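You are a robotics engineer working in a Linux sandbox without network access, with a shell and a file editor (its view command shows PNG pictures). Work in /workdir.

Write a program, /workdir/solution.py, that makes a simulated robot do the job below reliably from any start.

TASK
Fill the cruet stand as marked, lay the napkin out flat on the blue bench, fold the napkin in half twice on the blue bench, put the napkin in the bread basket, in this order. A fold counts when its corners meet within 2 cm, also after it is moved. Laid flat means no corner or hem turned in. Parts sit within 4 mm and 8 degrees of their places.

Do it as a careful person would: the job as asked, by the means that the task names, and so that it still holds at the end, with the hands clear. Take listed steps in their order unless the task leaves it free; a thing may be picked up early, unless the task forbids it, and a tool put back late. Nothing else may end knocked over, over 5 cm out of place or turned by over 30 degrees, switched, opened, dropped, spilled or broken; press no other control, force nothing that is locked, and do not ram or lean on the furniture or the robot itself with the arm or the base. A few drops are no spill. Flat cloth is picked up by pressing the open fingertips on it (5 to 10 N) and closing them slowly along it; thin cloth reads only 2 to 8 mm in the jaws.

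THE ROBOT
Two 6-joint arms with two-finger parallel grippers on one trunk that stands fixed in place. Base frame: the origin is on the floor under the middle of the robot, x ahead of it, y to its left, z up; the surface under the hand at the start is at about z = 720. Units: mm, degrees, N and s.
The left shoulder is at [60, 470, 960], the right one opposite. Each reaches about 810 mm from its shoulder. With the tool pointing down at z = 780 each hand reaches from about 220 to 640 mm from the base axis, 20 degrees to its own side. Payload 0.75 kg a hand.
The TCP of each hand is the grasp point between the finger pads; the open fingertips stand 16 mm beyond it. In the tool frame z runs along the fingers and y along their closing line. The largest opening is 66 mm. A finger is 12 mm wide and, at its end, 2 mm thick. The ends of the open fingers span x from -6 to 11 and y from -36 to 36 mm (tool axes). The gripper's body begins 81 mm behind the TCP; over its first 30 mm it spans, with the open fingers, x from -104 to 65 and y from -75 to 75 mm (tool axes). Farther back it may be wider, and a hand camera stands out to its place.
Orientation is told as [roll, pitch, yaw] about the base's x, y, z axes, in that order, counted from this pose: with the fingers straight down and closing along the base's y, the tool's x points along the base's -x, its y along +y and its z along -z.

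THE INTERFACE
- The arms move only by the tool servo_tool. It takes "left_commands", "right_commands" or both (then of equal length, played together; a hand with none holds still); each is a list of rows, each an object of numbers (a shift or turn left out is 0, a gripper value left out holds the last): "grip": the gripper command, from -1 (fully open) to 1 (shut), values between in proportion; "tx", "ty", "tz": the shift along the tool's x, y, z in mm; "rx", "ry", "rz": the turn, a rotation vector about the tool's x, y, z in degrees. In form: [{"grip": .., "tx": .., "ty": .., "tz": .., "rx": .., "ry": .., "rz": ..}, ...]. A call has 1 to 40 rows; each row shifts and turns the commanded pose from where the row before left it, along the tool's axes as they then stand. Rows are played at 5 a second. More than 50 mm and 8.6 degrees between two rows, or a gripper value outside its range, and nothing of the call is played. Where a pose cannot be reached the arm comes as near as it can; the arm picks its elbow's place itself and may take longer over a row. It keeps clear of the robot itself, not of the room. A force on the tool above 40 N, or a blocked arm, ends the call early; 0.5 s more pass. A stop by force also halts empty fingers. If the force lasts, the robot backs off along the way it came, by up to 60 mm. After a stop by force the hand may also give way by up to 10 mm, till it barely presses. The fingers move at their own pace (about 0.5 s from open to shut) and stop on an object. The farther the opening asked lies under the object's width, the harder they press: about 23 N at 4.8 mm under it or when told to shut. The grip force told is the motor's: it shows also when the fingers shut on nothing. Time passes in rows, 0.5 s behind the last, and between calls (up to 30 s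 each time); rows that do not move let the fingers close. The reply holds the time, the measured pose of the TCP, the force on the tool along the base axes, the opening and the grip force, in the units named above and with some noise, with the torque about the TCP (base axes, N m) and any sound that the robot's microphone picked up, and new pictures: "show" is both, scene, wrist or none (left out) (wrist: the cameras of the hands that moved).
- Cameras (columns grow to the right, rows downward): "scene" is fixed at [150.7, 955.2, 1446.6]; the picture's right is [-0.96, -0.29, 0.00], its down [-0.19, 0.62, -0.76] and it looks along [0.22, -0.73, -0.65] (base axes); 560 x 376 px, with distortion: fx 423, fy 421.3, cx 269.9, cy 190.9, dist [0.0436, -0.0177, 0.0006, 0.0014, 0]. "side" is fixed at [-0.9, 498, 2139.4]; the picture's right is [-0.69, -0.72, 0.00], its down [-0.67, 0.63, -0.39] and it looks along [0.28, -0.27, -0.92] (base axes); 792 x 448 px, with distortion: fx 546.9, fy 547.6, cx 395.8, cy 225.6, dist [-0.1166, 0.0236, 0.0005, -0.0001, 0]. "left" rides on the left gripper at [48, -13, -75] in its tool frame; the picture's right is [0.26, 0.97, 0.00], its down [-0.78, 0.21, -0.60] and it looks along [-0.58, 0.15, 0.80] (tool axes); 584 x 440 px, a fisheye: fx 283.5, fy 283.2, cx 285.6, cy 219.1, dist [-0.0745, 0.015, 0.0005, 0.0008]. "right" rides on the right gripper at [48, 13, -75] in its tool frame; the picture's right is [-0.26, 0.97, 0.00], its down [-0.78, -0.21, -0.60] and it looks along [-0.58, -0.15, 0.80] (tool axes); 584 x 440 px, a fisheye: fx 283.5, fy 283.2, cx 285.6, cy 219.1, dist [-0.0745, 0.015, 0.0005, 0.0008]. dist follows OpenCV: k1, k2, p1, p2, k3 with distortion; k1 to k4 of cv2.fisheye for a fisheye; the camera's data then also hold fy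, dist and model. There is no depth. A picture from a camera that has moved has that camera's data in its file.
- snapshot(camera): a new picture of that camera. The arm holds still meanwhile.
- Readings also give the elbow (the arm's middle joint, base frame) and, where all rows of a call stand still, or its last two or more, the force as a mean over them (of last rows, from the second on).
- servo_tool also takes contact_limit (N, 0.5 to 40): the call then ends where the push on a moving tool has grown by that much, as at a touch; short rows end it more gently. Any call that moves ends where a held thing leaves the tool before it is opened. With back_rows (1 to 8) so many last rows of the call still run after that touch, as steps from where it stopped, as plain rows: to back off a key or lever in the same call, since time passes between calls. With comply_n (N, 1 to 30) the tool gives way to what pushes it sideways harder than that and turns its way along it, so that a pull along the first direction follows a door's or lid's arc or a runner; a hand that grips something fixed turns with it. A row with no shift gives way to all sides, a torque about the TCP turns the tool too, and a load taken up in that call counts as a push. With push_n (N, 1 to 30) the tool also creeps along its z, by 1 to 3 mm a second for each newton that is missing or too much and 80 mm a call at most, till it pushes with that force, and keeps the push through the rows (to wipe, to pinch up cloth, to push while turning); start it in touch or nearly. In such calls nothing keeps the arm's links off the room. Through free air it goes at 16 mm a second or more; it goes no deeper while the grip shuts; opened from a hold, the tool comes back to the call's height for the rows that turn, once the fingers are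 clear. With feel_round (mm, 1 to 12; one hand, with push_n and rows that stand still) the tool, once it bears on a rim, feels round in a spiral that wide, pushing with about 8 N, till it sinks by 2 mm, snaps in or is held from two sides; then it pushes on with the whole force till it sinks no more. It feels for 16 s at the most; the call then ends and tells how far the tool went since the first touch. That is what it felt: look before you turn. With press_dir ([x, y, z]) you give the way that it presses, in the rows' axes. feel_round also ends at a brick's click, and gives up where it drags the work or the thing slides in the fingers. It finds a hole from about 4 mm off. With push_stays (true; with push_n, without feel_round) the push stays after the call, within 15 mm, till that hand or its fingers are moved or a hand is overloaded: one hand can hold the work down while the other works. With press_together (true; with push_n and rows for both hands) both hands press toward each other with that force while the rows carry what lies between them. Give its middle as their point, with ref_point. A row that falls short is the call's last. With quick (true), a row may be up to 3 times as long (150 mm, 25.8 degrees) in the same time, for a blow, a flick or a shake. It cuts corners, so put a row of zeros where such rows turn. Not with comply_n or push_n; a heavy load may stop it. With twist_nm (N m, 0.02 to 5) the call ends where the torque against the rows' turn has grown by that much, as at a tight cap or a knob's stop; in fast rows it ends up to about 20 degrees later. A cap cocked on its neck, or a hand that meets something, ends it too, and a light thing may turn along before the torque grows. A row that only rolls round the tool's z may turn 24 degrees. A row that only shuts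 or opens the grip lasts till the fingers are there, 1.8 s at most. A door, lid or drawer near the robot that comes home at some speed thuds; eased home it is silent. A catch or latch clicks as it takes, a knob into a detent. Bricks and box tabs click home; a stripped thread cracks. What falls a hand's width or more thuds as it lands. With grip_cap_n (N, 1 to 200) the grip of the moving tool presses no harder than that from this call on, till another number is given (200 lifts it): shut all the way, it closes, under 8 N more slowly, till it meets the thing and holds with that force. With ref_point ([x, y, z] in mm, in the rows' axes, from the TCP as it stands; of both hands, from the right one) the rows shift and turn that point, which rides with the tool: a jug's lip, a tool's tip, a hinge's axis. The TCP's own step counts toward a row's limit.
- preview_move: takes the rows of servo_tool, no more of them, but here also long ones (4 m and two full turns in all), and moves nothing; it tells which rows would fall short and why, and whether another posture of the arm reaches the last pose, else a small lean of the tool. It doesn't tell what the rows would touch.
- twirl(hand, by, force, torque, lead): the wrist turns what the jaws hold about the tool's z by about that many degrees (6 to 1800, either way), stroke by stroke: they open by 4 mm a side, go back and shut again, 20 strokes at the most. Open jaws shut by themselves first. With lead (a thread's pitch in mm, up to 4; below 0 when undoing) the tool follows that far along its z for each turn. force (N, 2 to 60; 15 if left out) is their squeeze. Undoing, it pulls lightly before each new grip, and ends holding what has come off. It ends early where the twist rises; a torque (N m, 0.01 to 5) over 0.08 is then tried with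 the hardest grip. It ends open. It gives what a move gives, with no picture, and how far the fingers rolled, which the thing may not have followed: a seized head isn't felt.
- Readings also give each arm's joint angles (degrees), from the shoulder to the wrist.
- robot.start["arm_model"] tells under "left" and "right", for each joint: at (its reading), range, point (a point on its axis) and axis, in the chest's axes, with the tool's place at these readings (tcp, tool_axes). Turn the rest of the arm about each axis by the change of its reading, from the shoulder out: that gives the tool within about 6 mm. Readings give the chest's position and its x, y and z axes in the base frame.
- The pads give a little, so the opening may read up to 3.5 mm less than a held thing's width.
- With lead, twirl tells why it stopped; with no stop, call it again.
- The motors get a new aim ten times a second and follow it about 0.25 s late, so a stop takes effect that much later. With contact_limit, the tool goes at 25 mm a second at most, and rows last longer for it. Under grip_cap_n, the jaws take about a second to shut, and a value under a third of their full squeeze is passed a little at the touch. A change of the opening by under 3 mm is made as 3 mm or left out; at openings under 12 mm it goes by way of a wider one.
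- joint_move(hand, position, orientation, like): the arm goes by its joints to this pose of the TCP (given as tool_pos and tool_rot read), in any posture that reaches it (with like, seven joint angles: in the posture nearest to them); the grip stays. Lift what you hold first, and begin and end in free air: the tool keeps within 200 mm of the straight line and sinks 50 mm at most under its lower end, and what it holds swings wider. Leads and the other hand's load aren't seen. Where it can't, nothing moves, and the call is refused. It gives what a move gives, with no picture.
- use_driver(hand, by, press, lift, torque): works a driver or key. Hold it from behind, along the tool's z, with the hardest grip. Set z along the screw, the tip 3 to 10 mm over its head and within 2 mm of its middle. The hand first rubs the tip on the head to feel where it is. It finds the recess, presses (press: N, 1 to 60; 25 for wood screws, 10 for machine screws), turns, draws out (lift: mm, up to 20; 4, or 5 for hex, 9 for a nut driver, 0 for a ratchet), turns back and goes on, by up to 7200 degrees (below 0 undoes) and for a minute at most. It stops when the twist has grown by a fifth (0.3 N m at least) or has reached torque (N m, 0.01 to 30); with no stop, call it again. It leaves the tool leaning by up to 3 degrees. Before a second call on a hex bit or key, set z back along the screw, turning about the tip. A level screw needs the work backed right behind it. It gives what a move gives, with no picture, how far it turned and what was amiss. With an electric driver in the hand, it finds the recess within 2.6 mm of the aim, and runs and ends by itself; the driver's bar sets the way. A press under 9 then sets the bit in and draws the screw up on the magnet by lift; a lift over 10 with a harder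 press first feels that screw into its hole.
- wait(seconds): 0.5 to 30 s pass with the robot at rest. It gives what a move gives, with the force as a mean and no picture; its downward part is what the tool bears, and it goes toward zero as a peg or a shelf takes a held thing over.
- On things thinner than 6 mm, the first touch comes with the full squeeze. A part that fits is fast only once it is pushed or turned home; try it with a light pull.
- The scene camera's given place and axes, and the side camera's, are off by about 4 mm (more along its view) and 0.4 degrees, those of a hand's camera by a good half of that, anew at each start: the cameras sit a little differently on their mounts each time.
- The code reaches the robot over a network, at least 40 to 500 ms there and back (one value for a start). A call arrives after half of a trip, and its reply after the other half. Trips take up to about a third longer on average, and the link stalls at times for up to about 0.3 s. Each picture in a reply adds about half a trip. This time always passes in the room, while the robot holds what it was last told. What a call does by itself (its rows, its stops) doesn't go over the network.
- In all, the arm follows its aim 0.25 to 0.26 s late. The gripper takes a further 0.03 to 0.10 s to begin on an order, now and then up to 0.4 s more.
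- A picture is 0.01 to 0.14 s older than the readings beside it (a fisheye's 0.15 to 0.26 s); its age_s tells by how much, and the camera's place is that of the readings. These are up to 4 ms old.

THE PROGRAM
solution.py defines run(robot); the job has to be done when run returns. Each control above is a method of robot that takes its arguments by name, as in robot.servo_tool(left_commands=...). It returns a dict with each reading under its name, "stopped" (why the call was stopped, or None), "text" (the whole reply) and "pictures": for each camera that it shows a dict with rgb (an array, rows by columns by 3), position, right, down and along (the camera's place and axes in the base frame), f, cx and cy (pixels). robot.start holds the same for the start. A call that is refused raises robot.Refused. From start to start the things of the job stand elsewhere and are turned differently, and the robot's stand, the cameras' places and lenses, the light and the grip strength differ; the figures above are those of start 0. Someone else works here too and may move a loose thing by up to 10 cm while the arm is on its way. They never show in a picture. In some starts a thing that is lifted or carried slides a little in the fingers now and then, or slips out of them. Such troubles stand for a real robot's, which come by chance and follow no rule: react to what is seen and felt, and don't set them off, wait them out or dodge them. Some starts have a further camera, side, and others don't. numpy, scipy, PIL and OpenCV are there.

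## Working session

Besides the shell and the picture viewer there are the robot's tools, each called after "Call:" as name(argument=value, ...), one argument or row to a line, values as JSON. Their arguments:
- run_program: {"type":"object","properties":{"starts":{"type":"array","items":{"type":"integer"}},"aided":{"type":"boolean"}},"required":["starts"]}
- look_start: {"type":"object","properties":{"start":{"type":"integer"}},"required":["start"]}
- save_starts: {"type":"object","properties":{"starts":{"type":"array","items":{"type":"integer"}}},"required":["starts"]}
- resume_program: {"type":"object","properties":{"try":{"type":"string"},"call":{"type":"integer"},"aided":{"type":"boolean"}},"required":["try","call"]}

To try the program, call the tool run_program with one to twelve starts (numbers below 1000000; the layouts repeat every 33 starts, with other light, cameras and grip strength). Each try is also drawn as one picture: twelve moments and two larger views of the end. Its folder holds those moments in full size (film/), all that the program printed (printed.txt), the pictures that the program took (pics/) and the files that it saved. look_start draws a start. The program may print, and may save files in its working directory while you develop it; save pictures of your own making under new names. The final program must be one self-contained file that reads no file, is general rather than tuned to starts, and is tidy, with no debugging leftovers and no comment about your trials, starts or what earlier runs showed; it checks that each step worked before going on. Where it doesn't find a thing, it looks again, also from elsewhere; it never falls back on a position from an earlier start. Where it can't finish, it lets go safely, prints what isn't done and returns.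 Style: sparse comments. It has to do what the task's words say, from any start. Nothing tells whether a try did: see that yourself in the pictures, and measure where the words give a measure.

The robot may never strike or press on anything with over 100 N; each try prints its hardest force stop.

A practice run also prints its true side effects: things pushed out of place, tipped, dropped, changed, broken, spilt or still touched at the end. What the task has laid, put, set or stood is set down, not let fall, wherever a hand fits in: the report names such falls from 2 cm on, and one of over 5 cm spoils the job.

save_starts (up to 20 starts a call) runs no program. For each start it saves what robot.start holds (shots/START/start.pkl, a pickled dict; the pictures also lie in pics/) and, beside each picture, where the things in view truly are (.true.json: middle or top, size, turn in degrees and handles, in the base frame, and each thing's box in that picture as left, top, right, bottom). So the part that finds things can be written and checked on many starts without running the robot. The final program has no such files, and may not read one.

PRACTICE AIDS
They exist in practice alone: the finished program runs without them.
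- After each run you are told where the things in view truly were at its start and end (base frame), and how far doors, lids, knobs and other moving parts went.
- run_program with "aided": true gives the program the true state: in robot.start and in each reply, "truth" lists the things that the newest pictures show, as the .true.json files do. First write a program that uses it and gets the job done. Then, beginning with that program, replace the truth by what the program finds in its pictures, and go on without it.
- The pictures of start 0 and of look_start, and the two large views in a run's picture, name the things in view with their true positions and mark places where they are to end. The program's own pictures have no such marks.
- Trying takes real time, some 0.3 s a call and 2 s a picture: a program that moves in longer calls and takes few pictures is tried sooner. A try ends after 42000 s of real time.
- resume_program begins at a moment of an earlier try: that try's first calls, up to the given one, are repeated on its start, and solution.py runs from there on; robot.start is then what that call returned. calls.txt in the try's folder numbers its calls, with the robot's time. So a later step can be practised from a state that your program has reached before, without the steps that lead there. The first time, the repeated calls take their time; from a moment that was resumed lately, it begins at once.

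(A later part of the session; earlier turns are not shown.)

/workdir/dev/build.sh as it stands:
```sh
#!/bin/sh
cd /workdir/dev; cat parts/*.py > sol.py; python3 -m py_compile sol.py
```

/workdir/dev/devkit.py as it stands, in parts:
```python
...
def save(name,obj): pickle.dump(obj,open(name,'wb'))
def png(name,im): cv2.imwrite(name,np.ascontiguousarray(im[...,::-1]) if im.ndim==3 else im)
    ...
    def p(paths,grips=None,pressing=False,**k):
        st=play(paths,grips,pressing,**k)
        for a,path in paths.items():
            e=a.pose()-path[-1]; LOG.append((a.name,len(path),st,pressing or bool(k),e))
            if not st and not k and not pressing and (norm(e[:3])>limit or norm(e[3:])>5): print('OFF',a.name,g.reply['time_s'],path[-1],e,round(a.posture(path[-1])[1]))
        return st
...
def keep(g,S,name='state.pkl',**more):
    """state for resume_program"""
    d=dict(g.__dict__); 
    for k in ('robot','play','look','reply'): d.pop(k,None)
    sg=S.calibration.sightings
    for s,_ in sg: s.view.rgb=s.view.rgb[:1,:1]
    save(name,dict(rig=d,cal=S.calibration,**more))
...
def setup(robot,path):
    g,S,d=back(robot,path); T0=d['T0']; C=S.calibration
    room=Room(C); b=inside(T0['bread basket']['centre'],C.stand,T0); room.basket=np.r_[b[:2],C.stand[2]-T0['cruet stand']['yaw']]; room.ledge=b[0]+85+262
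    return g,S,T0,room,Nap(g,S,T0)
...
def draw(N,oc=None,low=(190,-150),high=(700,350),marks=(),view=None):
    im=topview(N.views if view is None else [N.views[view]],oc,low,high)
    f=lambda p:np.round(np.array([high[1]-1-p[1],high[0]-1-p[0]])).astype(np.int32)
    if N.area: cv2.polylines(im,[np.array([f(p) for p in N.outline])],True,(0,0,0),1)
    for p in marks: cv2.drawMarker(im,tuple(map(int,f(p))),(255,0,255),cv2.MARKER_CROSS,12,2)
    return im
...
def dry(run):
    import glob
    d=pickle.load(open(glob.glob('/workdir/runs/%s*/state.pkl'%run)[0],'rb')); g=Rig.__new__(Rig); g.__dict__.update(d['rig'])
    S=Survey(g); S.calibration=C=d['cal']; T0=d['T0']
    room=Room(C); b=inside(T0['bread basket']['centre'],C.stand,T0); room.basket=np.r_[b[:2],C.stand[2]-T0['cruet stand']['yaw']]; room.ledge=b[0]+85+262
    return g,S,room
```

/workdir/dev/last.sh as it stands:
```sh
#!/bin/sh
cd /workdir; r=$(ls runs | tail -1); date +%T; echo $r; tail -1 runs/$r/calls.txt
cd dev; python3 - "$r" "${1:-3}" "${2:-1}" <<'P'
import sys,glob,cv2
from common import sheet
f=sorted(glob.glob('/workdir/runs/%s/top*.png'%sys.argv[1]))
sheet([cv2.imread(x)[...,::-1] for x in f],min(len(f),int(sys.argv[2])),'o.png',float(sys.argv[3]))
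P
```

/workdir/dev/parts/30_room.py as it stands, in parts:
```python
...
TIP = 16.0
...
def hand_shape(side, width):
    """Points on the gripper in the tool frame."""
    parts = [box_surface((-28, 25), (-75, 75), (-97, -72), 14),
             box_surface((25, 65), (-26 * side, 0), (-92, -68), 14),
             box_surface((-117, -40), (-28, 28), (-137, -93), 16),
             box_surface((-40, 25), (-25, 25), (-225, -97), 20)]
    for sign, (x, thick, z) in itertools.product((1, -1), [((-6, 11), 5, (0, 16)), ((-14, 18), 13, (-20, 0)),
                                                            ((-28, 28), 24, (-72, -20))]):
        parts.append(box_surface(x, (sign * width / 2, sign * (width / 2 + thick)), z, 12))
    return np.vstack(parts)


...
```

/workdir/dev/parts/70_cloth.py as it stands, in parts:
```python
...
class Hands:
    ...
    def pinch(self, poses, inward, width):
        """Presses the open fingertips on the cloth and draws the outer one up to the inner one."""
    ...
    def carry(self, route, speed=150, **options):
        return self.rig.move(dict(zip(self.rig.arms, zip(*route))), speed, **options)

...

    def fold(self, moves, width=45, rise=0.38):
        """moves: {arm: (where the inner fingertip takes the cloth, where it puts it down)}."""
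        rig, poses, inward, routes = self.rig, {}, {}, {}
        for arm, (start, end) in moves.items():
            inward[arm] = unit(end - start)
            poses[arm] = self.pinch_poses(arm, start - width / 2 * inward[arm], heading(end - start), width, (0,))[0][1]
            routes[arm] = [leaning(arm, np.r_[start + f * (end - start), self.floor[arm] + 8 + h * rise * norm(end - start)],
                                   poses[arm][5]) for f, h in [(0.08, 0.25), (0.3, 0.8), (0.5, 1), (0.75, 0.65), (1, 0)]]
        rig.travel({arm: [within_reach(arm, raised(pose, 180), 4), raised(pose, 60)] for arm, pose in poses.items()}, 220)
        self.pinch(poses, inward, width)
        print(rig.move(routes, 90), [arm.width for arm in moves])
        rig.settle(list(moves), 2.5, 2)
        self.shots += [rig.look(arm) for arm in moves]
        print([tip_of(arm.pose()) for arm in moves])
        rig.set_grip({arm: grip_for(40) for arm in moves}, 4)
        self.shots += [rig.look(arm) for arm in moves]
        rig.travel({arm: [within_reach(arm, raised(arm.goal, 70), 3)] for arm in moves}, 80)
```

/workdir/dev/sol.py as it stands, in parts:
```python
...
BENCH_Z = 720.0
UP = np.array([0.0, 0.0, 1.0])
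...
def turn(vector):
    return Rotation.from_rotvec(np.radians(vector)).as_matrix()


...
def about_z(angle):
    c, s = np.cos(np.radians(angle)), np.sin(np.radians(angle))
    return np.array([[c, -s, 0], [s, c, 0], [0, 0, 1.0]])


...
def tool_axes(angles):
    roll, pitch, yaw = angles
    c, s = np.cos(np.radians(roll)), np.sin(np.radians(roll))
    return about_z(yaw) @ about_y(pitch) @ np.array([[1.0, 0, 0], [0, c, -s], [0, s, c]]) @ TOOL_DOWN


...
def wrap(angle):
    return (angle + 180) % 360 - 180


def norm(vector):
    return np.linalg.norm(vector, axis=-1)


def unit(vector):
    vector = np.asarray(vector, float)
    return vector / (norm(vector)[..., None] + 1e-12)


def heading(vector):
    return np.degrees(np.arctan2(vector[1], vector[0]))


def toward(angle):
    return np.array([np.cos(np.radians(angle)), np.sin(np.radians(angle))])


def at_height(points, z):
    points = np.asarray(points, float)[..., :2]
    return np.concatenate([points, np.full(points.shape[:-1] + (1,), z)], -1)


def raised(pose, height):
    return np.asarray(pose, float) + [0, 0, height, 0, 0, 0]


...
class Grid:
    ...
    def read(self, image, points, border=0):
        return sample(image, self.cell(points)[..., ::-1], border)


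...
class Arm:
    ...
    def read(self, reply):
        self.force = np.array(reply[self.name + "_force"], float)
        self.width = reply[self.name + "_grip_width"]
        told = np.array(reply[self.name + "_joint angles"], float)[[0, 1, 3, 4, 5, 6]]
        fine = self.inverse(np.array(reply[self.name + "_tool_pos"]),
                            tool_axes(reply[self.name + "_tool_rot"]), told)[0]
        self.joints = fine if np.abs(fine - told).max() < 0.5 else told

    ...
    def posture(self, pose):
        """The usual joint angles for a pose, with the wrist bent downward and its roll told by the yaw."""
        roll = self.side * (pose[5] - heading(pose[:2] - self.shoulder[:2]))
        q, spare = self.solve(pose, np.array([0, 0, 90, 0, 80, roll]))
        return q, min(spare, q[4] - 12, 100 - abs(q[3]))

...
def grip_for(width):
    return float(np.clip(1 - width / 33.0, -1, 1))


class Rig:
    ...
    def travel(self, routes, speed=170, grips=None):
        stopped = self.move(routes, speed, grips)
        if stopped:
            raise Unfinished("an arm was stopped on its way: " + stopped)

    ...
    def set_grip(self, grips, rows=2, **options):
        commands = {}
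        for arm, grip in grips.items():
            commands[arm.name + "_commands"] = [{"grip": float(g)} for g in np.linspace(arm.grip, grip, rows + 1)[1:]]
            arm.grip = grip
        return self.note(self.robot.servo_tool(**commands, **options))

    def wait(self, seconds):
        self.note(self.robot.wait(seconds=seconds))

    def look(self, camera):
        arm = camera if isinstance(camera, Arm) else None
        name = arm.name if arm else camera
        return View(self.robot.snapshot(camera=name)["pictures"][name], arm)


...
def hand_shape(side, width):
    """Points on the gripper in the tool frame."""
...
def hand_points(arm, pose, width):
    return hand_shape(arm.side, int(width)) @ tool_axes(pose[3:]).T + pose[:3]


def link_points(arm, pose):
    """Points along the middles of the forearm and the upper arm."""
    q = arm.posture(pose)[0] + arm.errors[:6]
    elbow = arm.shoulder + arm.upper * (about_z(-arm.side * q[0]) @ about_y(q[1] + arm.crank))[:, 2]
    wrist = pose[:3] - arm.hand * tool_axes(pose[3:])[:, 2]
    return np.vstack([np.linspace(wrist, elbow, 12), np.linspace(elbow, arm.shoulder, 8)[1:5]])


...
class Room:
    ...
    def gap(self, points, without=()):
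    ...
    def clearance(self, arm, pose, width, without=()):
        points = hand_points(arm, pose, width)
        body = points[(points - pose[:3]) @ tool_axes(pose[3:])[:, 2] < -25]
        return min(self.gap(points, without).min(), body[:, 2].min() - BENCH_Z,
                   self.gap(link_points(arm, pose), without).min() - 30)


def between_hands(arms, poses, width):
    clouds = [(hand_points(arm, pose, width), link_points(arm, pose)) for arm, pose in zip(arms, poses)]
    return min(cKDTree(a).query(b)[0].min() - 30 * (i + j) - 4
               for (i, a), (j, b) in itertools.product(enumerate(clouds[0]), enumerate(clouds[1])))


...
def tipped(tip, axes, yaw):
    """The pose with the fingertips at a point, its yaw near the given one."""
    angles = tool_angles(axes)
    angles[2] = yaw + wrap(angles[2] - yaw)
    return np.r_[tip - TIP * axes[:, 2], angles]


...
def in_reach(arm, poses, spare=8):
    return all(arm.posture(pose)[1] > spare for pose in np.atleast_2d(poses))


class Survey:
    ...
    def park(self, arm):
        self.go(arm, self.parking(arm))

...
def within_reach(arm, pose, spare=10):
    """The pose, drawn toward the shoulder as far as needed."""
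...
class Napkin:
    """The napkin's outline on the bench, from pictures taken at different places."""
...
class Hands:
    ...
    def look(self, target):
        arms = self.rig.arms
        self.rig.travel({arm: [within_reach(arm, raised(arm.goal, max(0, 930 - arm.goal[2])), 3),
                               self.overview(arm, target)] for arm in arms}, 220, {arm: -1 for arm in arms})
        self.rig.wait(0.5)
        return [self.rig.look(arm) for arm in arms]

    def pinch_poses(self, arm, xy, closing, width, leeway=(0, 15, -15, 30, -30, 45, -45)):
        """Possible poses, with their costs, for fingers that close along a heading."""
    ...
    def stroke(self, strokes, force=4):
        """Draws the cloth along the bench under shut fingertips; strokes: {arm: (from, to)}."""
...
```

View /workdir/dev/o.png

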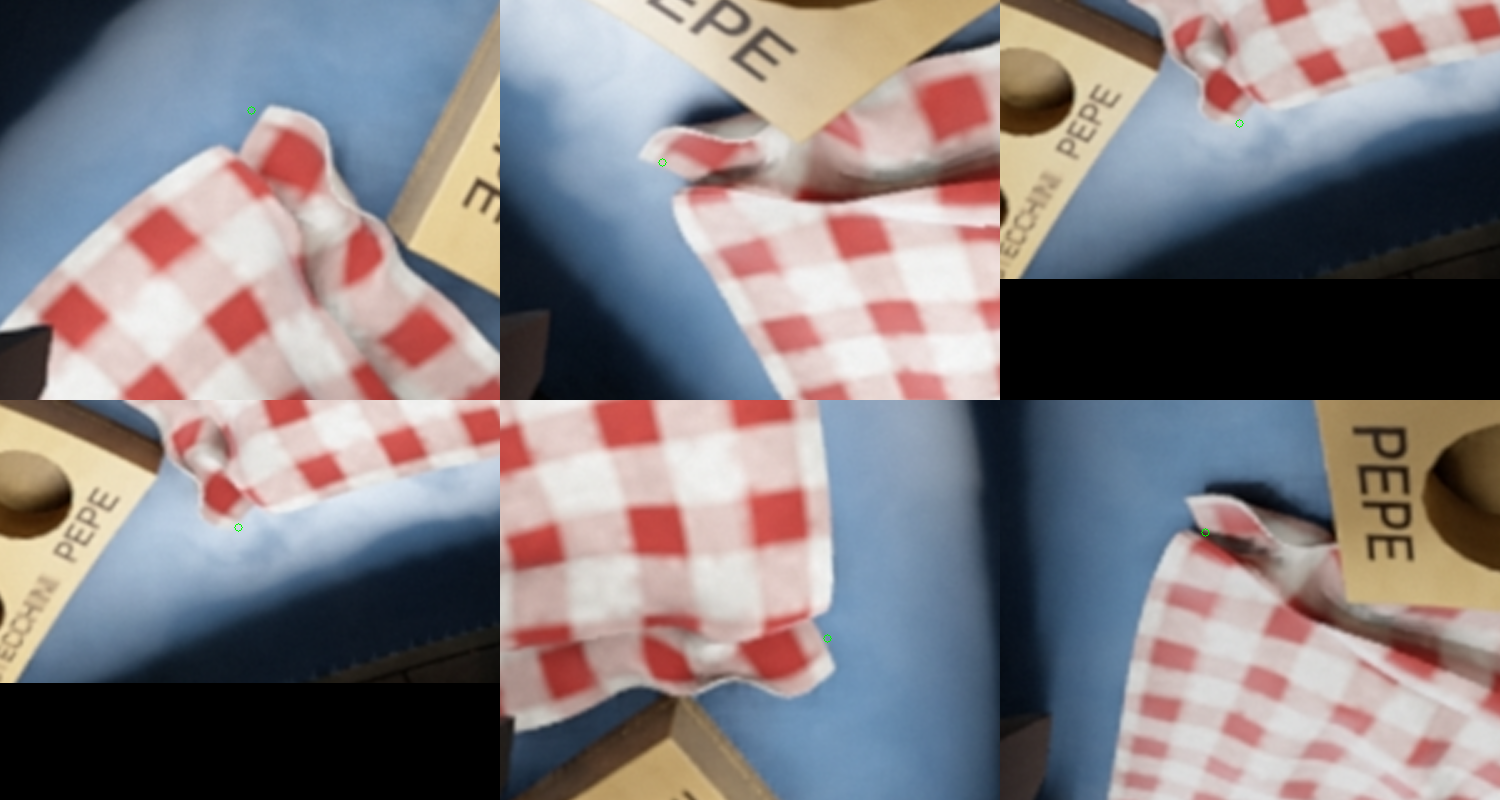

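```bash
cd /workdir/dev; python3 - <<'E'
from devkit import *
g,S,room=dry('033'); H=Hands(g,S,room); room.basket=None; arms=L,R=g.arms
print(L.errors[:6],R.errors[:6])
for y in (-200,-120,-55,10):
  for x in (480,500,520,540):
    print(y,x,round(norm(np.array([x,y])-R.shoulder[:2])),[ (lambda p:int(p[0][1][4]) if p else None)(H.pinch_poses(R,np.array([x,y*1.]),c,45,(0,))) for c in (180,165,150,135,120,105,90)])
E
```

```text
[ 1.9 -0.1  2.  -4.7 -5.6  0.7] [-0.7 -0.8  1.4 -0.1  1.7 -1.7]
-200 480 499 [0, 0, 0, 0, 0, 0, 0]
-200 500 516 [0, 0, 0, 0, 0, 0, 0]
-200 520 533 [0, 0, 0, 0, 0, 0, 0]
-200 540 551 [0, 0, 0, 0, 0, 0, 0]
-120 480 547 [0, 0, 0, 0, 0, 0, 0]
-120 500 562 [0, 0, 0, 0, 0, 0, 0]
-120 520 578 [0, 0, 0, 0, 0, 0, 0]
-120 540 594 [-7, -7, -7, -7, -7, -7, -7]
-55 480 590 [-7, -7, -7, -7, -7, -7, -7]
-55 500 605 [-15, -7, -7, -7, -7, -7, -7]
-55 520 620 [-15, -15, -15, -15, -15, -15, -15]
-55 540 635 [-29, -23, -15, -15, -15, -15, -23]
10 480 638 [-24, -23, -15, -15, -15, -24, -29]
10 500 651 [-36, -23, -24, -23, -23, -29, None]
10 520 665 [None, -29, -29, -23, -29, -36, None]
10 540 679 [None, -42, -36, -30, -36, -41, None]
```

```bash
cd /workdir/dev; python3 - <<'E'
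from devkit import *
g,S,room=dry('033'); H=Hands(g,S,room); arms=L,R=g.arms
c=np.array([[551, -76], [237, -37], [255, 257], [570, 229.]])
def at(a,b,side): 
    u=unit(c[b]-c[a]); v=unit(c[side]-c[a]); return c[a]+52*u+22*v, c[b]-52*u+22*v
for arm,(s,e) in {L:at(3,2,0),R:at(0,1,3)}.items():
    xy=s-22.5*unit(e-s); print(xy,heading(e-s),H.pinch_poses(arm,xy,heading(e-s),45,(0,)))
    for yaw in (85,-95):
      for tilt in (0,16,-16,-24):
        p=tipped(at_height(xy,725),tool_axes([0,tilt,yaw]),yaw); print(yaw,tilt,round(arm.posture(p)[1]),round(room.clearance(arm,p,45)))
print(room.basket,room.ledge)
E
```

```text
[539.2 209.7] 174.92039213998544 [(np.float64(6.656713781829928), array([539.2, 209.7, 741. ,   0. ,   0. , -95.1])), (np.float64(11.343286218170073), array([539.2, 209.7, 741. ,   0. ,   0. ,  84.9]))]
85 0 13 51
85 16 16 42
85 -16 6 42
85 -24 0 36
-95 0 13 51
-95 16 6 42
-95 -16 16 42
-95 -24 16 36
[523.1 -50.4] 172.9199038923948 []
85 0 -21 18
85 16 -53 30
85 -16 4 6
85 -24 8 2
-95 0 -21 18
-95 16 4 6
-95 -16 -53 31
-95 -24 -70 36
[ 348.3 -210.6   -1.3] 695.2736993864359
```

```bash
cd /workdir/dev; python3 - <<'E'
from devkit import *
g,S,room=dry('033'); H=Hands(g,S,room); arms=L,R=g.arms
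for yaw,t in((85,-16),(85,-24),(-95,16)):
    p=tipped(at_height([523,-50],725),tool_axes([0,t,yaw]),yaw)
    P=hand_points(R,p,45); gp=room.gap(P); k=gp.argmin(); print(gp[k],P[k],hand_shape(-1,45)[k])
    P=link_points(R,p); gp=room.gap(P); k=gp.argmin(); print(gp[k]-30,P[k])
E
```

```text
6.008537460464032 [473.5 -82.6 751.9] [ 28.   46.5 -20. ]
122.3485323977327 [ 160.1 -391.   990.3]
2.3279925514673323 [473.2 -86.  746.5] [ 28.   46.5 -20. ]
131.29997421691985 [ 161.  -396.2  999.3]
6.008537460464032 [473.5 -82.6 751.9] [-28.  -46.5 -20. ]
122.3485323977327 [ 160.1 -391.   990.3]
```

```bash
cd /workdir; python3 - <<'E'
s=open('/workdir/dev/parts/30_room.py').read()
a=s.index("    for sign, (x, thick, z) in"); b=s.index("    return np.vstack(parts)")
s=s[:a]+'''    for sign, z in itertools.product((1, -1), np.linspace(-72, TIP, 12)):
        low, high, thick = (np.interp(z, (-72, -50, -25, 0, TIP), values)
                            for values in ((-28, -24, -17, -8, -6), (28, 28, 20, 13, 11), (24, 22, 15, 8, 3)))
        parts.append([[x, sign * (width / 2 + y), z] for x in np.linspace(low, high, 4) for y in (0, thick)])
'''+s[b:]
open('/workdir/dev/parts/30_room.py','w').write(s)
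E
dev/build.sh; cd dev; python3 - <<'E'
from devkit import *
g,S,room=dry('033'); H=Hands(g,S,room); arms=L,R=g.arms
print(H.pinch_poses(R,np.array([523.1,-50.4]),172.9,45,(0,)))
E
```

```text
[(np.float64(15.272128889471418), array([522.6, -54.8, 740.4,  -0. , -16. ,  82.9])), (np.float64(25.127871110528588), array([522.6, -54.8, 740.4,   0. ,  16. , -97.1]))]
```

Call:
resume_program(
  try="033_start0",
  call=243,
  aided=true,
)

```text
start 0: the program ran to its end; ended at 353 s after 22 calls; force stops 0; side effects: none; picture: runs/036_start0/film.png
truly, at the start (base frame, mm): cruet stand middle [320.0, 361.0, 798.0], turned -67.0 degrees; oil flask middle [430.0, 620.0, 783.0], turned -153.0 degrees; vinegar flask middle [584.0, 507.0, 783.0], turned 114.0 degrees; salt shaker middle [603.0, 321.0, 752.0], turned -137.0 degrees; pepper shaker middle [499.0, 333.0, 752.0], turned 139.0 degrees; toothpick pot middle [489.0, 464.0, 753.0], turned 77.0 degrees; napkin middle [479.0, 103.0, 743.0], its own corners [[418.0, 142.0, 724.0], [473.0, 30.0, 730.0], [584.0, 75.0, 725.0], [467.0, 248.0, 722.0]], 25% lying open; blue bench top [440.0, 110.0, 720.0], turned -90.0 degrees; bread basket top [355.0, -210.0, 726.0], turned -90.0 degrees; bread basket middle [355.0, -210.0, 735.0], turned -90.0 degrees
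truly, at the end (base frame, mm): cruet stand middle [320.0, 361.0, 798.0], turned -67.0 degrees; oil flask middle [430.0, 620.0, 783.0], turned -153.0 degrees; vinegar flask middle [584.0, 507.0, 783.0], turned 114.0 degrees; salt shaker middle [603.0, 321.0, 752.0], turned -137.0 degrees; pepper shaker middle [499.0, 333.0, 752.0], turned 139.0 degrees; toothpick pot middle [489.0, 464.0, 753.0], turned 77.0 degrees; napkin middle [330.0, 113.0, 725.0], its own corners [[306.0, -47.0, 729.0], [241.0, -44.0, 722.0], [246.0, 253.0, 727.0], [350.0, 249.0, 728.0]], 48% lying open; blue bench top [440.0, 110.0, 720.0], turned -90.0 degrees; bread basket top [355.0, -210.0, 726.0], turned -90.0 degrees; bread basket middle [355.0, -210.0, 735.0], turned -90.0 degrees
now [[551, -76, 724], [237, -37, 722], [255, 257, 727], [570, 229, 721]] 0.89 737.0 
OFF right 332.2 [522.8 -54.9 800.4  -0.  -16.   82.9] [ 2.3  4.4 13.2 -0.1  0.   0.2] 10
left [539.3 209.2 741.    0.    0.  -95.1] [-21.5   1.6   1.1] 1.7 [ 8.6 -4.2  1. ]
right [522.8 -54.9 740.4  -0.  -16.   82.9] [-18.    2.9   3.5] 9.7 [9.6 6.2 1.9]
[(1.7, np.float64(726.2)), (9.7, np.float64(729.6))]
None [1.7, 9.7]
[array([306.3, 229.8, 732.7]), array([289.2, -22. , 731. ])]
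free [[303, -47, 729], [238, -42, 722], [250, 255, 727], [353, 248, 728]] 0.48 746.0
```

```bash
cd /workdir; dev/last.sh 3 0.9
```

```text
17:41:01
036_start0
265 353.1 s snapshot
```

View /workdir/dev/o.png

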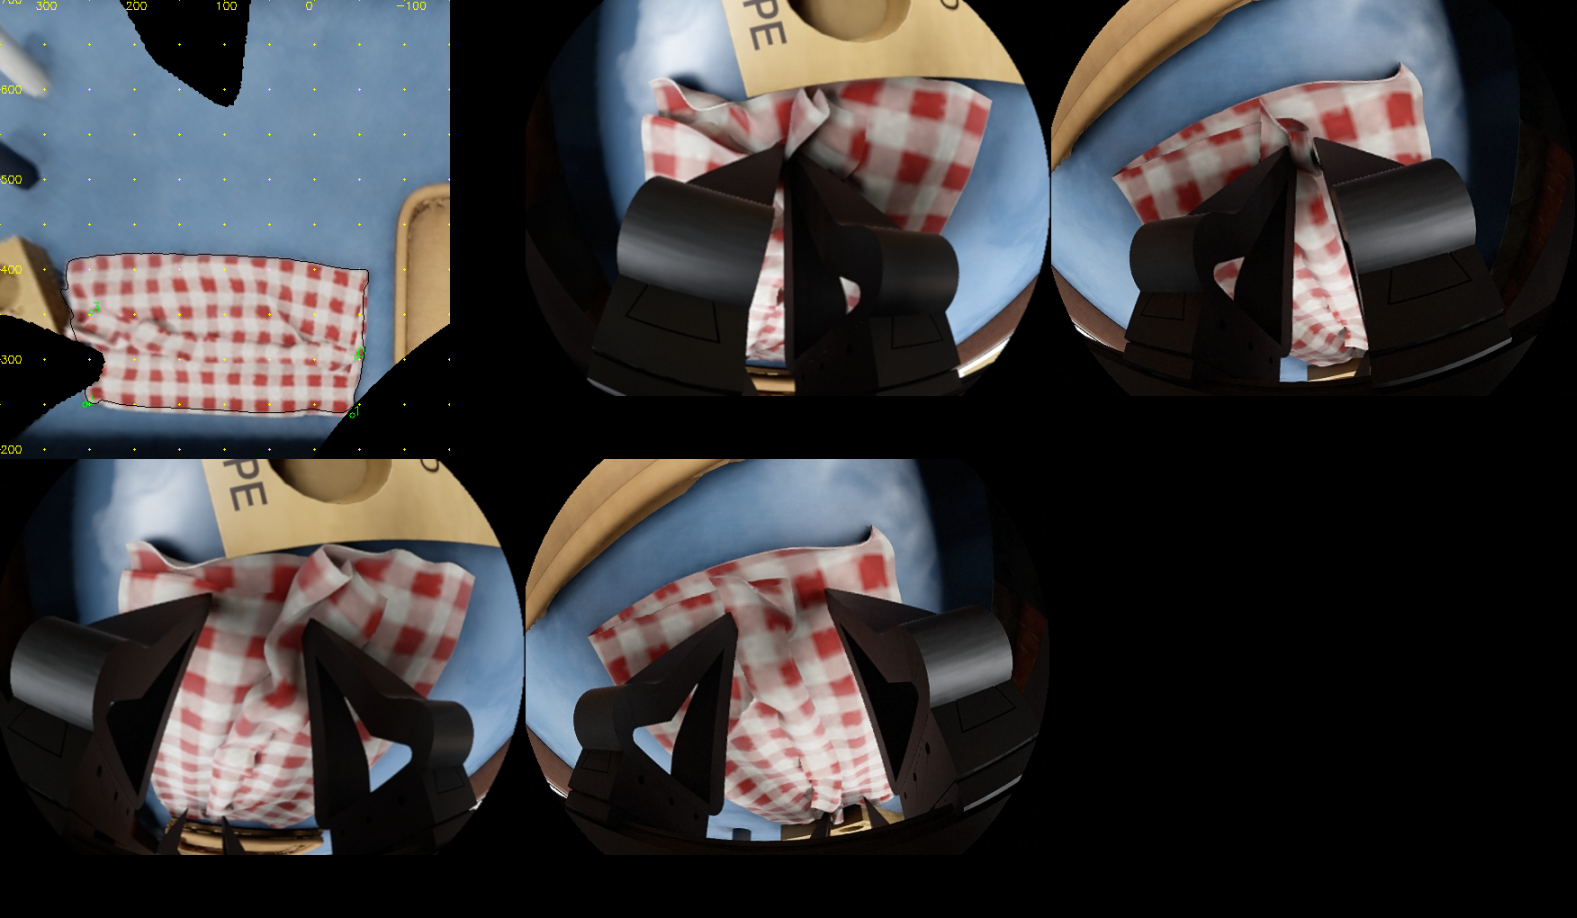

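```bash
cd /workdir
cat > solution.py <<'E'
import sys; sys.path.insert(0,'/workdir/dev')
from devkit import *
def run(robot):
    g,S,T0,room,nap=setup(robot,'036_start0'); L,R=g.arms; H=Hands(g,S,room); H.middle=85; k=0
    def shot():
        nonlocal k
        V=H.look(np.array([310,90.])); oc=nap('free'); png('top%d.png'%k,draw(Napkin(V,room),oc,view=1,low=(170,-120),high=(470,330))); k+=1
        save('log.pkl',dict(views=V,oc=oc)); return oc
    S.park(L); H.stroke({R:((300,-22),(255,-20))}); oc=shot()
    S.park(R); H.stroke({L:((338,225),(265,228))}); oc=shot()
    S.park(R); H.stroke({L:((320,110),(262,112))}); oc=shot()
    keep(g,S,T0=T0)
E
```

```text
(no output)
```

Call:
resume_program(
  try="036_start0",
  call=265,
  aided=true,
)

```text
start 0: the program ran to its end; ended at 398 s after 33 calls; force stops 0; side effects: none; picture: runs/037_start0/film.png
truly, at the start (base frame, mm): cruet stand middle [320.0, 361.0, 798.0], turned -67.0 degrees; oil flask middle [430.0, 620.0, 783.0], turned -153.0 degrees; vinegar flask middle [584.0, 507.0, 783.0], turned 114.0 degrees; salt shaker middle [603.0, 321.0, 752.0], turned -137.0 degrees; pepper shaker middle [499.0, 333.0, 752.0], turned 139.0 degrees; toothpick pot middle [489.0, 464.0, 753.0], turned 77.0 degrees; napkin middle [479.0, 103.0, 743.0], its own corners [[418.0, 142.0, 724.0], [473.0, 30.0, 730.0], [584.0, 75.0, 725.0], [467.0, 248.0, 722.0]], 25% lying open; blue bench top [440.0, 110.0, 720.0], turned -90.0 degrees; bread basket top [355.0, -210.0, 726.0], turned -90.0 degrees; bread basket middle [355.0, -210.0, 735.0], turned -90.0 degrees
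truly, at the end (base frame, mm): cruet stand middle [320.0, 361.0, 798.0], turned -67.0 degrees; oil flask middle [430.0, 620.0, 783.0], turned -153.0 degrees; vinegar flask middle [584.0, 507.0, 783.0], turned 114.0 degrees; salt shaker middle [603.0, 321.0, 752.0], turned -137.0 degrees; pepper shaker middle [499.0, 333.0, 752.0], turned 139.0 degrees; toothpick pot middle [489.0, 464.0, 753.0], turned 77.0 degrees; napkin middle [240.0, 108.0, 725.0], its own corners [[231.0, -51.0, 729.0], [163.0, -52.0, 723.0], [159.0, 247.0, 727.0], [267.0, 232.0, 731.0]], 44% lying open; blue bench top [440.0, 110.0, 720.0], turned -90.0 degrees; bread basket top [355.0, -210.0, 726.0], turned -90.0 degrees; bread basket middle [355.0, -210.0, 735.0], turned -90.0 degrees
stroke [(array([259.3, -19. , 727.6]), array([4.1, 7.1, 0.9]))]
free [[260, -45, 730], [195, -30, 722], [252, 260, 727], [356, 239, 728]] 0.48 750.0 
stroke [(array([268.5, 223.8, 730.5]), array([ 5.9, -2.2,  5.1]))]
free [[269, -52, 729], [202, -53, 722], [181, 246, 727], [285, 238, 733]] 0.47 745.0 
stroke [(array([265.4, 109.4, 728.2]), array([ 4.8, -5.4,  3.2]))]
free [[228, -49, 729], [160, -48, 723], [162, 251, 727], [270, 233, 731]] 0.44 743.0
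```

```bash
cd /workdir; dev/last.sh 3 1.2
```

```text
17:45:01
037_start0
298 398.4 s snapshot
```

```bash
cd /workdir
python3 - <<'E'
s=open('/workdir/dev/parts/70_cloth.py').read()
a=s.index("    def fold(self")
s=s[:a]+'''    def halve(self, points, across, way, end, splay=0, width=45, length=160):
        """Pinches a ridge between two points, lifts it till both halves hang, and lays them down behind it."""
        rig, arms = self.rig, self.rig.arms
        line = heading(points[0] - points[1])
        poses = {}
        for arm, xy in zip(arms, points):
            poses[arm] = self.ridge_pose(arm, xy, line, splay, width)
        print(between_hands(arms, list(poses.values()), width), [self.room.clearance(a, p, width) for a, p in poses.items()])
        rig.travel({arm: [within_reach(arm, raised(pose, 180) + np.r_[arm.side * 40 * toward(line), 0, 0, 0, 0], 4), raised(pose, 60)] for arm, pose in poses.items()}, 220)
        self.pinch(poses, {arm: np.zeros(2) for arm in arms}, width)
        middle, span = points.mean(0), norm(points[0] - points[1])
        ahead = way * toward(across - 90)
        steps = [(middle, line, 60), (middle, line, length + 10)]
        steps += [(middle + f * (end - (length + 30) * ahead - middle), line + f * (across - line), length + 10) for f in (0.25, 0.5, 0.75, 1)]
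        steps += [(end - 35 * ahead, across, 22), (end, across, 11)]
        route = [[self.holding(arm, np.r_[m + arm.side * span / 2 * toward(a), BENCH_Z + h], poses[arm], a - line) for arm in arms]
                 for m, a, h in steps]
        for p in route:
            print([round(a.posture(q)[1]) for a, q in zip(arms, p)], [round(self.room.clearance(a, q, 4)) for a, q in zip(arms, p)], round(between_hands(arms, p, 4)), end="; ")
        print(self.carry(route[:2], 80), [arm.width for arm in arms])
        print(self.carry(route[2:6], 120))
        rig.wait(0.5)
        self.shots += [rig.look("scene")]
        print(self.carry(route[6:], 100))
        self.shots += [rig.look(arm) for arm in arms]
        rig.set_grip({arm: grip_for(22) for arm in arms}, 2)
        rig.travel({arm: [arm.goal + np.r_[25 * ahead, 4, 0, 0, 0], arm.goal + np.r_[25 * ahead, 60, 0, 0, 0]] for arm in arms}, 80)

    def ridge_pose(self, arm, xy, line, splay, width):
        yaw = line + (180 if arm.side > 0 else 0)
        yaw = wrap(yaw + (180 if splay else 0))
        for tilt in range(splay, 45, 4):
            pose = tipped(at_height(xy, self.floor[arm]), turn(np.r_[arm.side * tilt * toward(line + 90), 0]) @ tool_axes([0, 0, yaw]), yaw)
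            if in_reach(arm, pose, 4):
                return pose

    def holding(self, arm, tip, pose, spin, spare=4):
        """The pinching pose, spun and moved, and leaning outward as far as the reach asks."""
        outward = unit(np.r_[tip[:2] - arm.shoulder[:2], 0])
        for tilt in range(0, 60, 3):
            moved = tipped(tip, turn(tilt * np.cross(outward, UP)) @ about_z(spin) @ tool_axes(pose[3:]), pose[5] + spin)
            if in_reach(arm, moved, spare):
                break
        return moved
'''
open('/workdir/dev/parts/70_cloth.py','w').write(s)
E
dev/build.sh; cd dev; cat > d1.py <<'E'
from devkit import *
g,S,room=dry('033'); H=Hands(g,S,room); arms=L,R=g.arms
c=np.array([[551, -76], [237, -37], [255, 257], [570, 229.]])
a,b=(c[2]+c[3])/2,(c[0]+c[1])/2; u=unit(a-b); P=np.array([a-15*u,b+15*u]); line=heading(u)
for splay in (0,8):
  poses=[H.ridge_pose(arm,p,line,splay,45) for arm,p in zip(arms,P)]; print(poses,[room.clearance(a,p,45) for a,p in zip(arms,poses)],between_hands(arms,poses,45))
  across=20; ahead=-toward(across-90); end=np.array([365,120.])
  for m,h in ((end-190*ahead,170),(end,11)):
    p=[H.holding(arm,np.r_[m+arm.side*140*toward(across),720+h],q,across-line) for arm,q in zip(arms,poses)]
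    print(p,[round(a.posture(q)[1]) for a, q in zip(arms, p)], [round(room.clearance(a, q, 4)) for a, q in zip(arms, p)], round(between_hands(arms, p, 4)))
E
python3 d1.py
```

```text
[array([411.6, 228. , 741. ,   0. ,   0. , -93.5]), array([394.9, -41.5, 741. ,   0. ,   0. ,  86.5])] [np.float64(40.296409730320185), np.float64(27.139392080401024)] 32.07082497303877
[array([ 555.8,   -5.1,  903.9,   27.4,   12.8, -156.9]), array([ 298.4, -106.4,  906. ,    0. ,    0. ,   20. ])] [8, 50] [137, 118] 13
[array([ 496.6,  167.9,  747. ,    0. ,    0. , -160. ]), array([233.4,  72.1, 747. ,   0. ,   0. ,  20. ])] [17, 9] [59, -18] 42
[array([411.7, 230.3, 740.8,   0. ,   8. ,  86.5]), array([394.8, -43.8, 740.8,   0. ,   8. , -93.5])] [np.float64(21.398588302846807), np.float64(24.82903377056397)] 160.71705699792562
[array([556.8,  -3.3, 903.4, -32.2,  -8.3,  20.1]), array([ 289.5, -117.6,  897.1,  -48.4,   47.8, -185.2])] [14, -50] [143, 0] 205
[array([498.6, 168.6, 746.8,   0. ,   8. ,  20. ]), array([ 227.5,   59.3,  738.5,  -54.8,   35.7, -182.5])] [13, -55] [56, -36] 231
```

```bash
cd /workdir; python3 - <<'E'
s=open('/workdir/dev/parts/70_cloth.py').read()
s=s.replace('''        yaw = line + (180 if arm.side > 0 else 0)
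        yaw = wrap(yaw + (180 if splay else 0))
''','''        yaw = line
''')
open('/workdir/dev/parts/70_cloth.py','w').write(s)
E
dev/build.sh; cd dev; sed -i 's/365,120/392,120/; s/for splay in (0,8)/for splay in (0,)/' d1.py; python3 d1.py
cat > ../solution.py <<'E'
import sys; sys.path.insert(0,'/workdir/dev')
from devkit import *
def run(robot):
    g,S,T0,room,nap=setup(robot,'033_start0'); L,R=g.arms; H=Hands(g,S,room); H.middle=85; k=0
    def shot():
        nonlocal k
        V=H.look(np.array([380,60.])); oc=nap('free'); png('top%d.png'%k,draw(Napkin(V,room),oc,view=1)); k+=1
        save('log.pkl',dict(views=V,oc=oc)); return oc
    c=nap('now')[:,:2]
    a,b=(c[2]+c[3])/2,(c[0]+c[1])/2; u=unit(a-b); P=np.array([a-15*u,b+15*u])
    H.halve(P,20,-1,np.array([392,125.])); shot(); keep(g,S,T0=T0)
    for k,v in enumerate(H.shots): png('top3%d.png'%k,v.rgb)
E
```

```text
[array([411.6, 228. , 741. ,   0. ,   0. ,  86.5]), array([394.9, -41.5, 741. ,   0. ,   0. ,  86.5])] [np.float64(34.95466895149325), np.float64(27.139392080401024)] 84.07650203903212
[array([581.6,  -4.3, 902.9, -32.7, -15.9,  24.7]), array([ 325.4, -106.4,  906. ,    0. ,    0. ,   20. ])] [9, 47] [136, 140] 70
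[array([523.6, 167.9, 747. ,   0. ,   0. ,  20. ]), array([260.4,  72.1, 747. ,   0. ,   0. ,  20. ])] [12, 7] [59, 9] 94
```

Call:
resume_program(
  try="033_start0",
  call=243,
  aided=true,
)

```text
start 0: the program ran to its end; ended at 366 s after 23 calls; force stops 0; side effects: none; picture: runs/038_start0/film.png
truly, at the start (base frame, mm): cruet stand middle [320.0, 361.0, 798.0], turned -67.0 degrees; oil flask middle [430.0, 620.0, 783.0], turned -153.0 degrees; vinegar flask middle [584.0, 507.0, 783.0], turned 114.0 degrees; salt shaker middle [603.0, 321.0, 752.0], turned -137.0 degrees; pepper shaker middle [499.0, 333.0, 752.0], turned 139.0 degrees; toothpick pot middle [489.0, 464.0, 753.0], turned 77.0 degrees; napkin middle [479.0, 103.0, 743.0], its own corners [[418.0, 142.0, 724.0], [473.0, 30.0, 730.0], [584.0, 75.0, 725.0], [467.0, 248.0, 722.0]], 25% lying open; blue bench top [440.0, 110.0, 720.0], turned -90.0 degrees; bread basket top [355.0, -210.0, 726.0], turned -90.0 degrees; bread basket middle [355.0, -210.0, 735.0], turned -90.0 degrees
truly, at the end (base frame, mm): cruet stand middle [320.0, 361.0, 798.0], turned -67.0 degrees; oil flask middle [430.0, 620.0, 783.0], turned -153.0 degrees; vinegar flask middle [584.0, 507.0, 783.0], turned 114.0 degrees; salt shaker middle [603.0, 321.0, 752.0], turned -137.0 degrees; pepper shaker middle [499.0, 333.0, 752.0], turned 139.0 degrees; toothpick pot middle [489.0, 464.0, 753.0], turned 77.0 degrees; napkin middle [419.0, 56.0, 724.0], its own corners [[288.0, -63.0, 747.0], [291.0, -56.0, 726.0], [595.0, 49.0, 721.0], [579.0, 37.0, 725.0]], 47% lying open; blue bench top [440.0, 110.0, 720.0], turned -90.0 degrees; bread basket top [355.0, -210.0, 726.0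], turned -90.0 degrees; bread basket middle [355.0, -210.0, 735.0], turned -90.0 degrees
now [[551, -76, 724], [237, -37, 722], [255, 257, 727], [570, 229, 721]] 0.89 737.0 
83.72640304580395 [np.float64(35.19219168510883), np.float64(27.099362902838156)]
left [411.4 227.6 741.    0.    0.   86.5] [ 2.2 -0.4  2.7] 2.1 [-3.   3.8 13.6]
right [395.1 -41.6 741.    0.    0.   86.5] [0.3 0.6 1.2] 4.9 [-0.2 -0.8 10.2]
[(2.1, np.float64(730.3)), (1.9, np.float64(727.8))]
[39, 20] [41, 45] 84; [50, 28] [129, 144] 84; [38, 36] [174, 140] 84; [20, 42] [156, 140] 84; [8, 45] [141, 140] 77; [13, 45] [141, 140] 60; [7, 13] [70, 26] 84; [13, 4] [59, 14] 84; None [2.1, 1.7]
None
None
OFF left 361.4 [510.2 194.6 807.    0.    0.   20. ] [ -1.    1.1 -57.9   0.2   0.2   0. ] 24
OFF right 361.4 [256.7 102.4 807.    0.    0.   20. ] [  2.1  -8.3 -56.6   0.1  -0.1   0.2] -3
OFF right 364.8 [ 296.7  -78.  1042.5    0.   -20.2   58.9] [ -0.8   3.2 -20.2  -0.7   2.3  -0. ] 51
free [[285, -62, 747], [288, -55, 726], [594, 43, 721], [578, 31, 725]] 0.47 747.0
```

```bash
cd /workdir; dev/last.sh 4 0.8
```

```text
17:50:41
038_start0
266 366.1 s snapshot
```

View /workdir/dev/o.png

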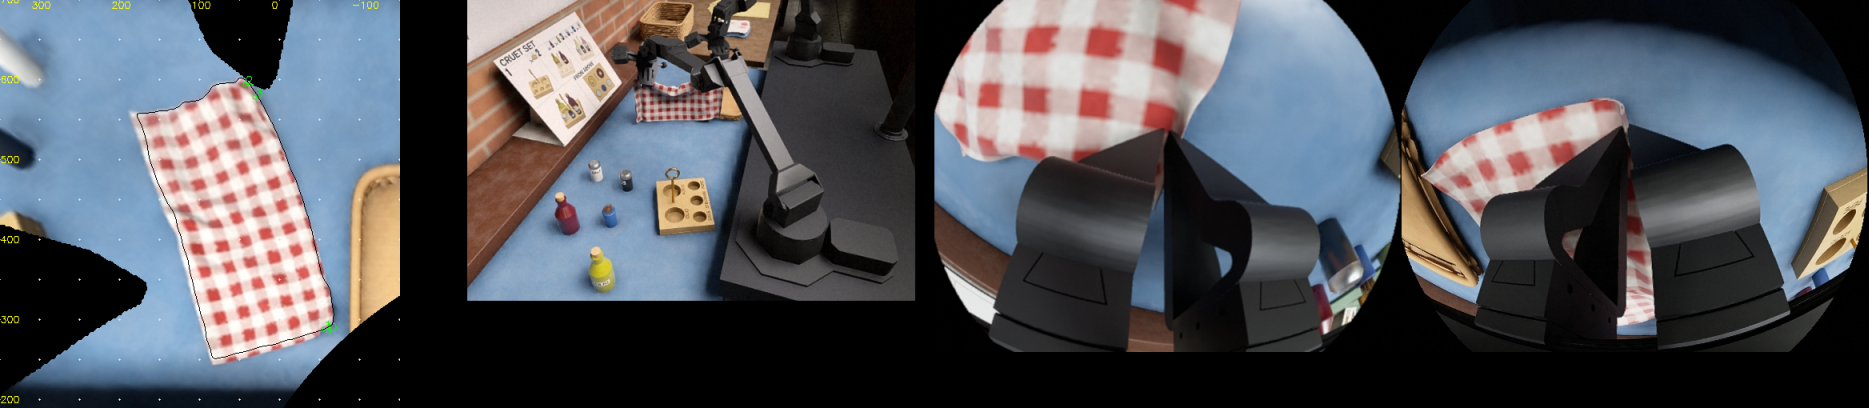

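```bash
cd /workdir
python3 - <<'E'
s=open('/workdir/dev/parts/70_cloth.py').read()
s=s.replace('''        yaw = line
''','''        yaw = line - (180 if splay and arm.side < 0 else 0)
''')
open('/workdir/dev/parts/70_cloth.py','w').write(s)
E
dev/build.sh; cd dev; cat > d1.py <<'E'
from devkit import *
g,S,room=dry('038'); H=Hands(g,S,room); arms=L,R=g.arms
P=np.array([(399,121),(438,5.)]); line=heading(P[0]-P[1])
for splay in (4,8,12,16):
  poses=[H.ridge_pose(arm,p,line,splay,45) for arm,p in zip(arms,P)]; print(poses,[room.clearance(a,p,45) for a,p in zip(arms,poses)],between_hands(arms,poses,45))
  across=90; ahead=-toward(across-90); end=np.array([290,30.])
  for m,h in ((end-190*ahead,170),(end,11)):
    p=[H.holding(arm,np.r_[m+arm.side*61*toward(across),720+h],q,across-line) for arm,q in zip(arms,poses)]
    print([round(a.posture(q)[1]) for a, q in zip(arms, p)], [round(room.clearance(a, q, 4)) for a, q in zip(arms, p)], round(between_hands(arms, p, 4)))
E
python3 d1.py
cat > ../solution.py <<'E'
import sys; sys.path.insert(0,'/workdir/dev')
from devkit import *
def run(robot):
    g,S,T0,room,nap=setup(robot,'038_start0'); L,R=g.arms; H=Hands(g,S,room); H.middle=85; k=0
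    def shot():
        nonlocal k
        V=H.look(np.array([380,60.])); oc=nap('free'); png('top%d.png'%k,draw(Napkin(V,room),oc,view=1)); k+=1
        save('log.pkl',dict(views=V,oc=oc)); return oc
    H.halve(np.array([(399,121),(438,5.)]),90,-1,np.array([290,30.]),12); shot(); keep(g,S,T0=T0)
    for k,v in enumerate(H.shots): png('top3%d.png'%k,v.rgb)
E
```

```text
[array([398.6, 122.1, 741. ,   0. ,   4. , 108.6]), array([439.4,   0.8, 740.4,   0. ,  16. , -71.4])] [np.float64(51.560491670283), np.float64(45.91447713874902)] 20.960836952733718
[24, 21] [162, 148] 21
[31, 17] [34, 30] 21
[array([398.3, 123.1, 740.8,   0. ,   8. , 108.6]), array([439.4,   0.8, 740.4,   0. ,  16. , -71.4])] [np.float64(49.8941453053925), np.float64(45.91447713874902)] 27.049063972813325
[26, 21] [168, 148] 27
[27, 17] [34, 30] 27
[array([397.9, 124.2, 740.7,   0. ,  12. , 108.6]), array([439.4,   0.8, 740.4,   0. ,  16. , -71.4])] [np.float64(48.00907917731797), np.float64(45.91447713874902)] 33.057386459970054
[28, 21] [172, 148] 33
[22, 17] [34, 30] 33
[array([397.6, 125.2, 740.4,   0. ,  16. , 108.6]), array([439.4,   0.8, 740.4,   0. ,  16. , -71.4])] [np.float64(45.91447713874902), np.float64(45.91447713874902)] 39.72360931611387
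[30, 21] [175, 148] 39
[18, 17] [34, 30] 39
```

Call:
resume_program(
  try="038_start0",
  call=266,
  aided=true,
)

```text
start 0: the program ran to its end; ended at 406 s after 23 calls; force stops 0; side effects: none; picture: runs/039_start0/film.png
truly, at the start (base frame, mm): cruet stand middle [320.0, 361.0, 798.0], turned -67.0 degrees; oil flask middle [430.0, 620.0, 783.0], turned -153.0 degrees; vinegar flask middle [584.0, 507.0, 783.0], turned 114.0 degrees; salt shaker middle [603.0, 321.0, 752.0], turned -137.0 degrees; pepper shaker middle [499.0, 333.0, 752.0], turned 139.0 degrees; toothpick pot middle [489.0, 464.0, 753.0], turned 77.0 degrees; napkin middle [479.0, 103.0, 743.0], its own corners [[418.0, 142.0, 724.0], [473.0, 30.0, 730.0], [584.0, 75.0, 725.0], [467.0, 248.0, 722.0]], 25% lying open; blue bench top [440.0, 110.0, 720.0], turned -90.0 degrees; bread basket top [355.0, -210.0, 726.0], turned -90.0 degrees; bread basket middle [355.0, -210.0, 735.0], turned -90.0 degrees
truly, at the end (base frame, mm): cruet stand middle [320.0, 361.0, 798.0], turned -67.0 degrees; oil flask middle [430.0, 620.0, 783.0], turned -153.0 degrees; vinegar flask middle [584.0, 507.0, 783.0], turned 114.0 degrees; salt shaker middle [603.0, 321.0, 752.0], turned -137.0 degrees; pepper shaker middle [499.0, 333.0, 752.0], turned 139.0 degrees; toothpick pot middle [489.0, 464.0, 753.0], turned 77.0 degrees; napkin middle [363.0, 58.0, 732.0], its own corners [[426.0, -44.0, 721.0], [346.0, 115.0, 721.0], [486.0, 95.0, 721.0], [398.0, -47.0, 725.0]], 29% lying open; blue bench top [440.0, 110.0, 720.0], turned -90.0 degrees; bread basket top [355.0, -210.0, 726.0], turned -90.0 degrees; bread basket middle [355.0, -210.0, 735.0], turned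 -90.0 degrees
33.057386459970054 [np.float64(48.00907917731797), np.float64(45.91447713874902)]
left [397.9 124.2 740.7   0.   12.  108.6] [ 2.9 -1.   3.5] 3.4 [-1.1  1.7  6. ]
right [439.4   0.8 740.4   0.   16.  -71.4] [3.2 4.3 1.8] 10.1 [1.7 1.5 4.2]
[(1.7, np.float64(728.7)), (8.4, np.float64(727.2))]
[31, 11] [103, 88] 33; [28, 15] [147, 150] 33; [34, 18] [158, 153] 33; [39, 19] [166, 154] 33; [34, 20] [178, 151] 33; [29, 21] [172, 148] 33; [27, 21] [65, 37] 33; [22, 17] [34, 30] 33; None [1.7, 8.4]
None
None
free [[423, -46, 721], [346, 115, 721], [486, 91, 721], [395, -49, 725]] 0.29 765.0
```

```bash
cd /workdir; dev/last.sh 4 0.8
```

```text
17:56:42
039_start0
289 406.2 s snapshot
```

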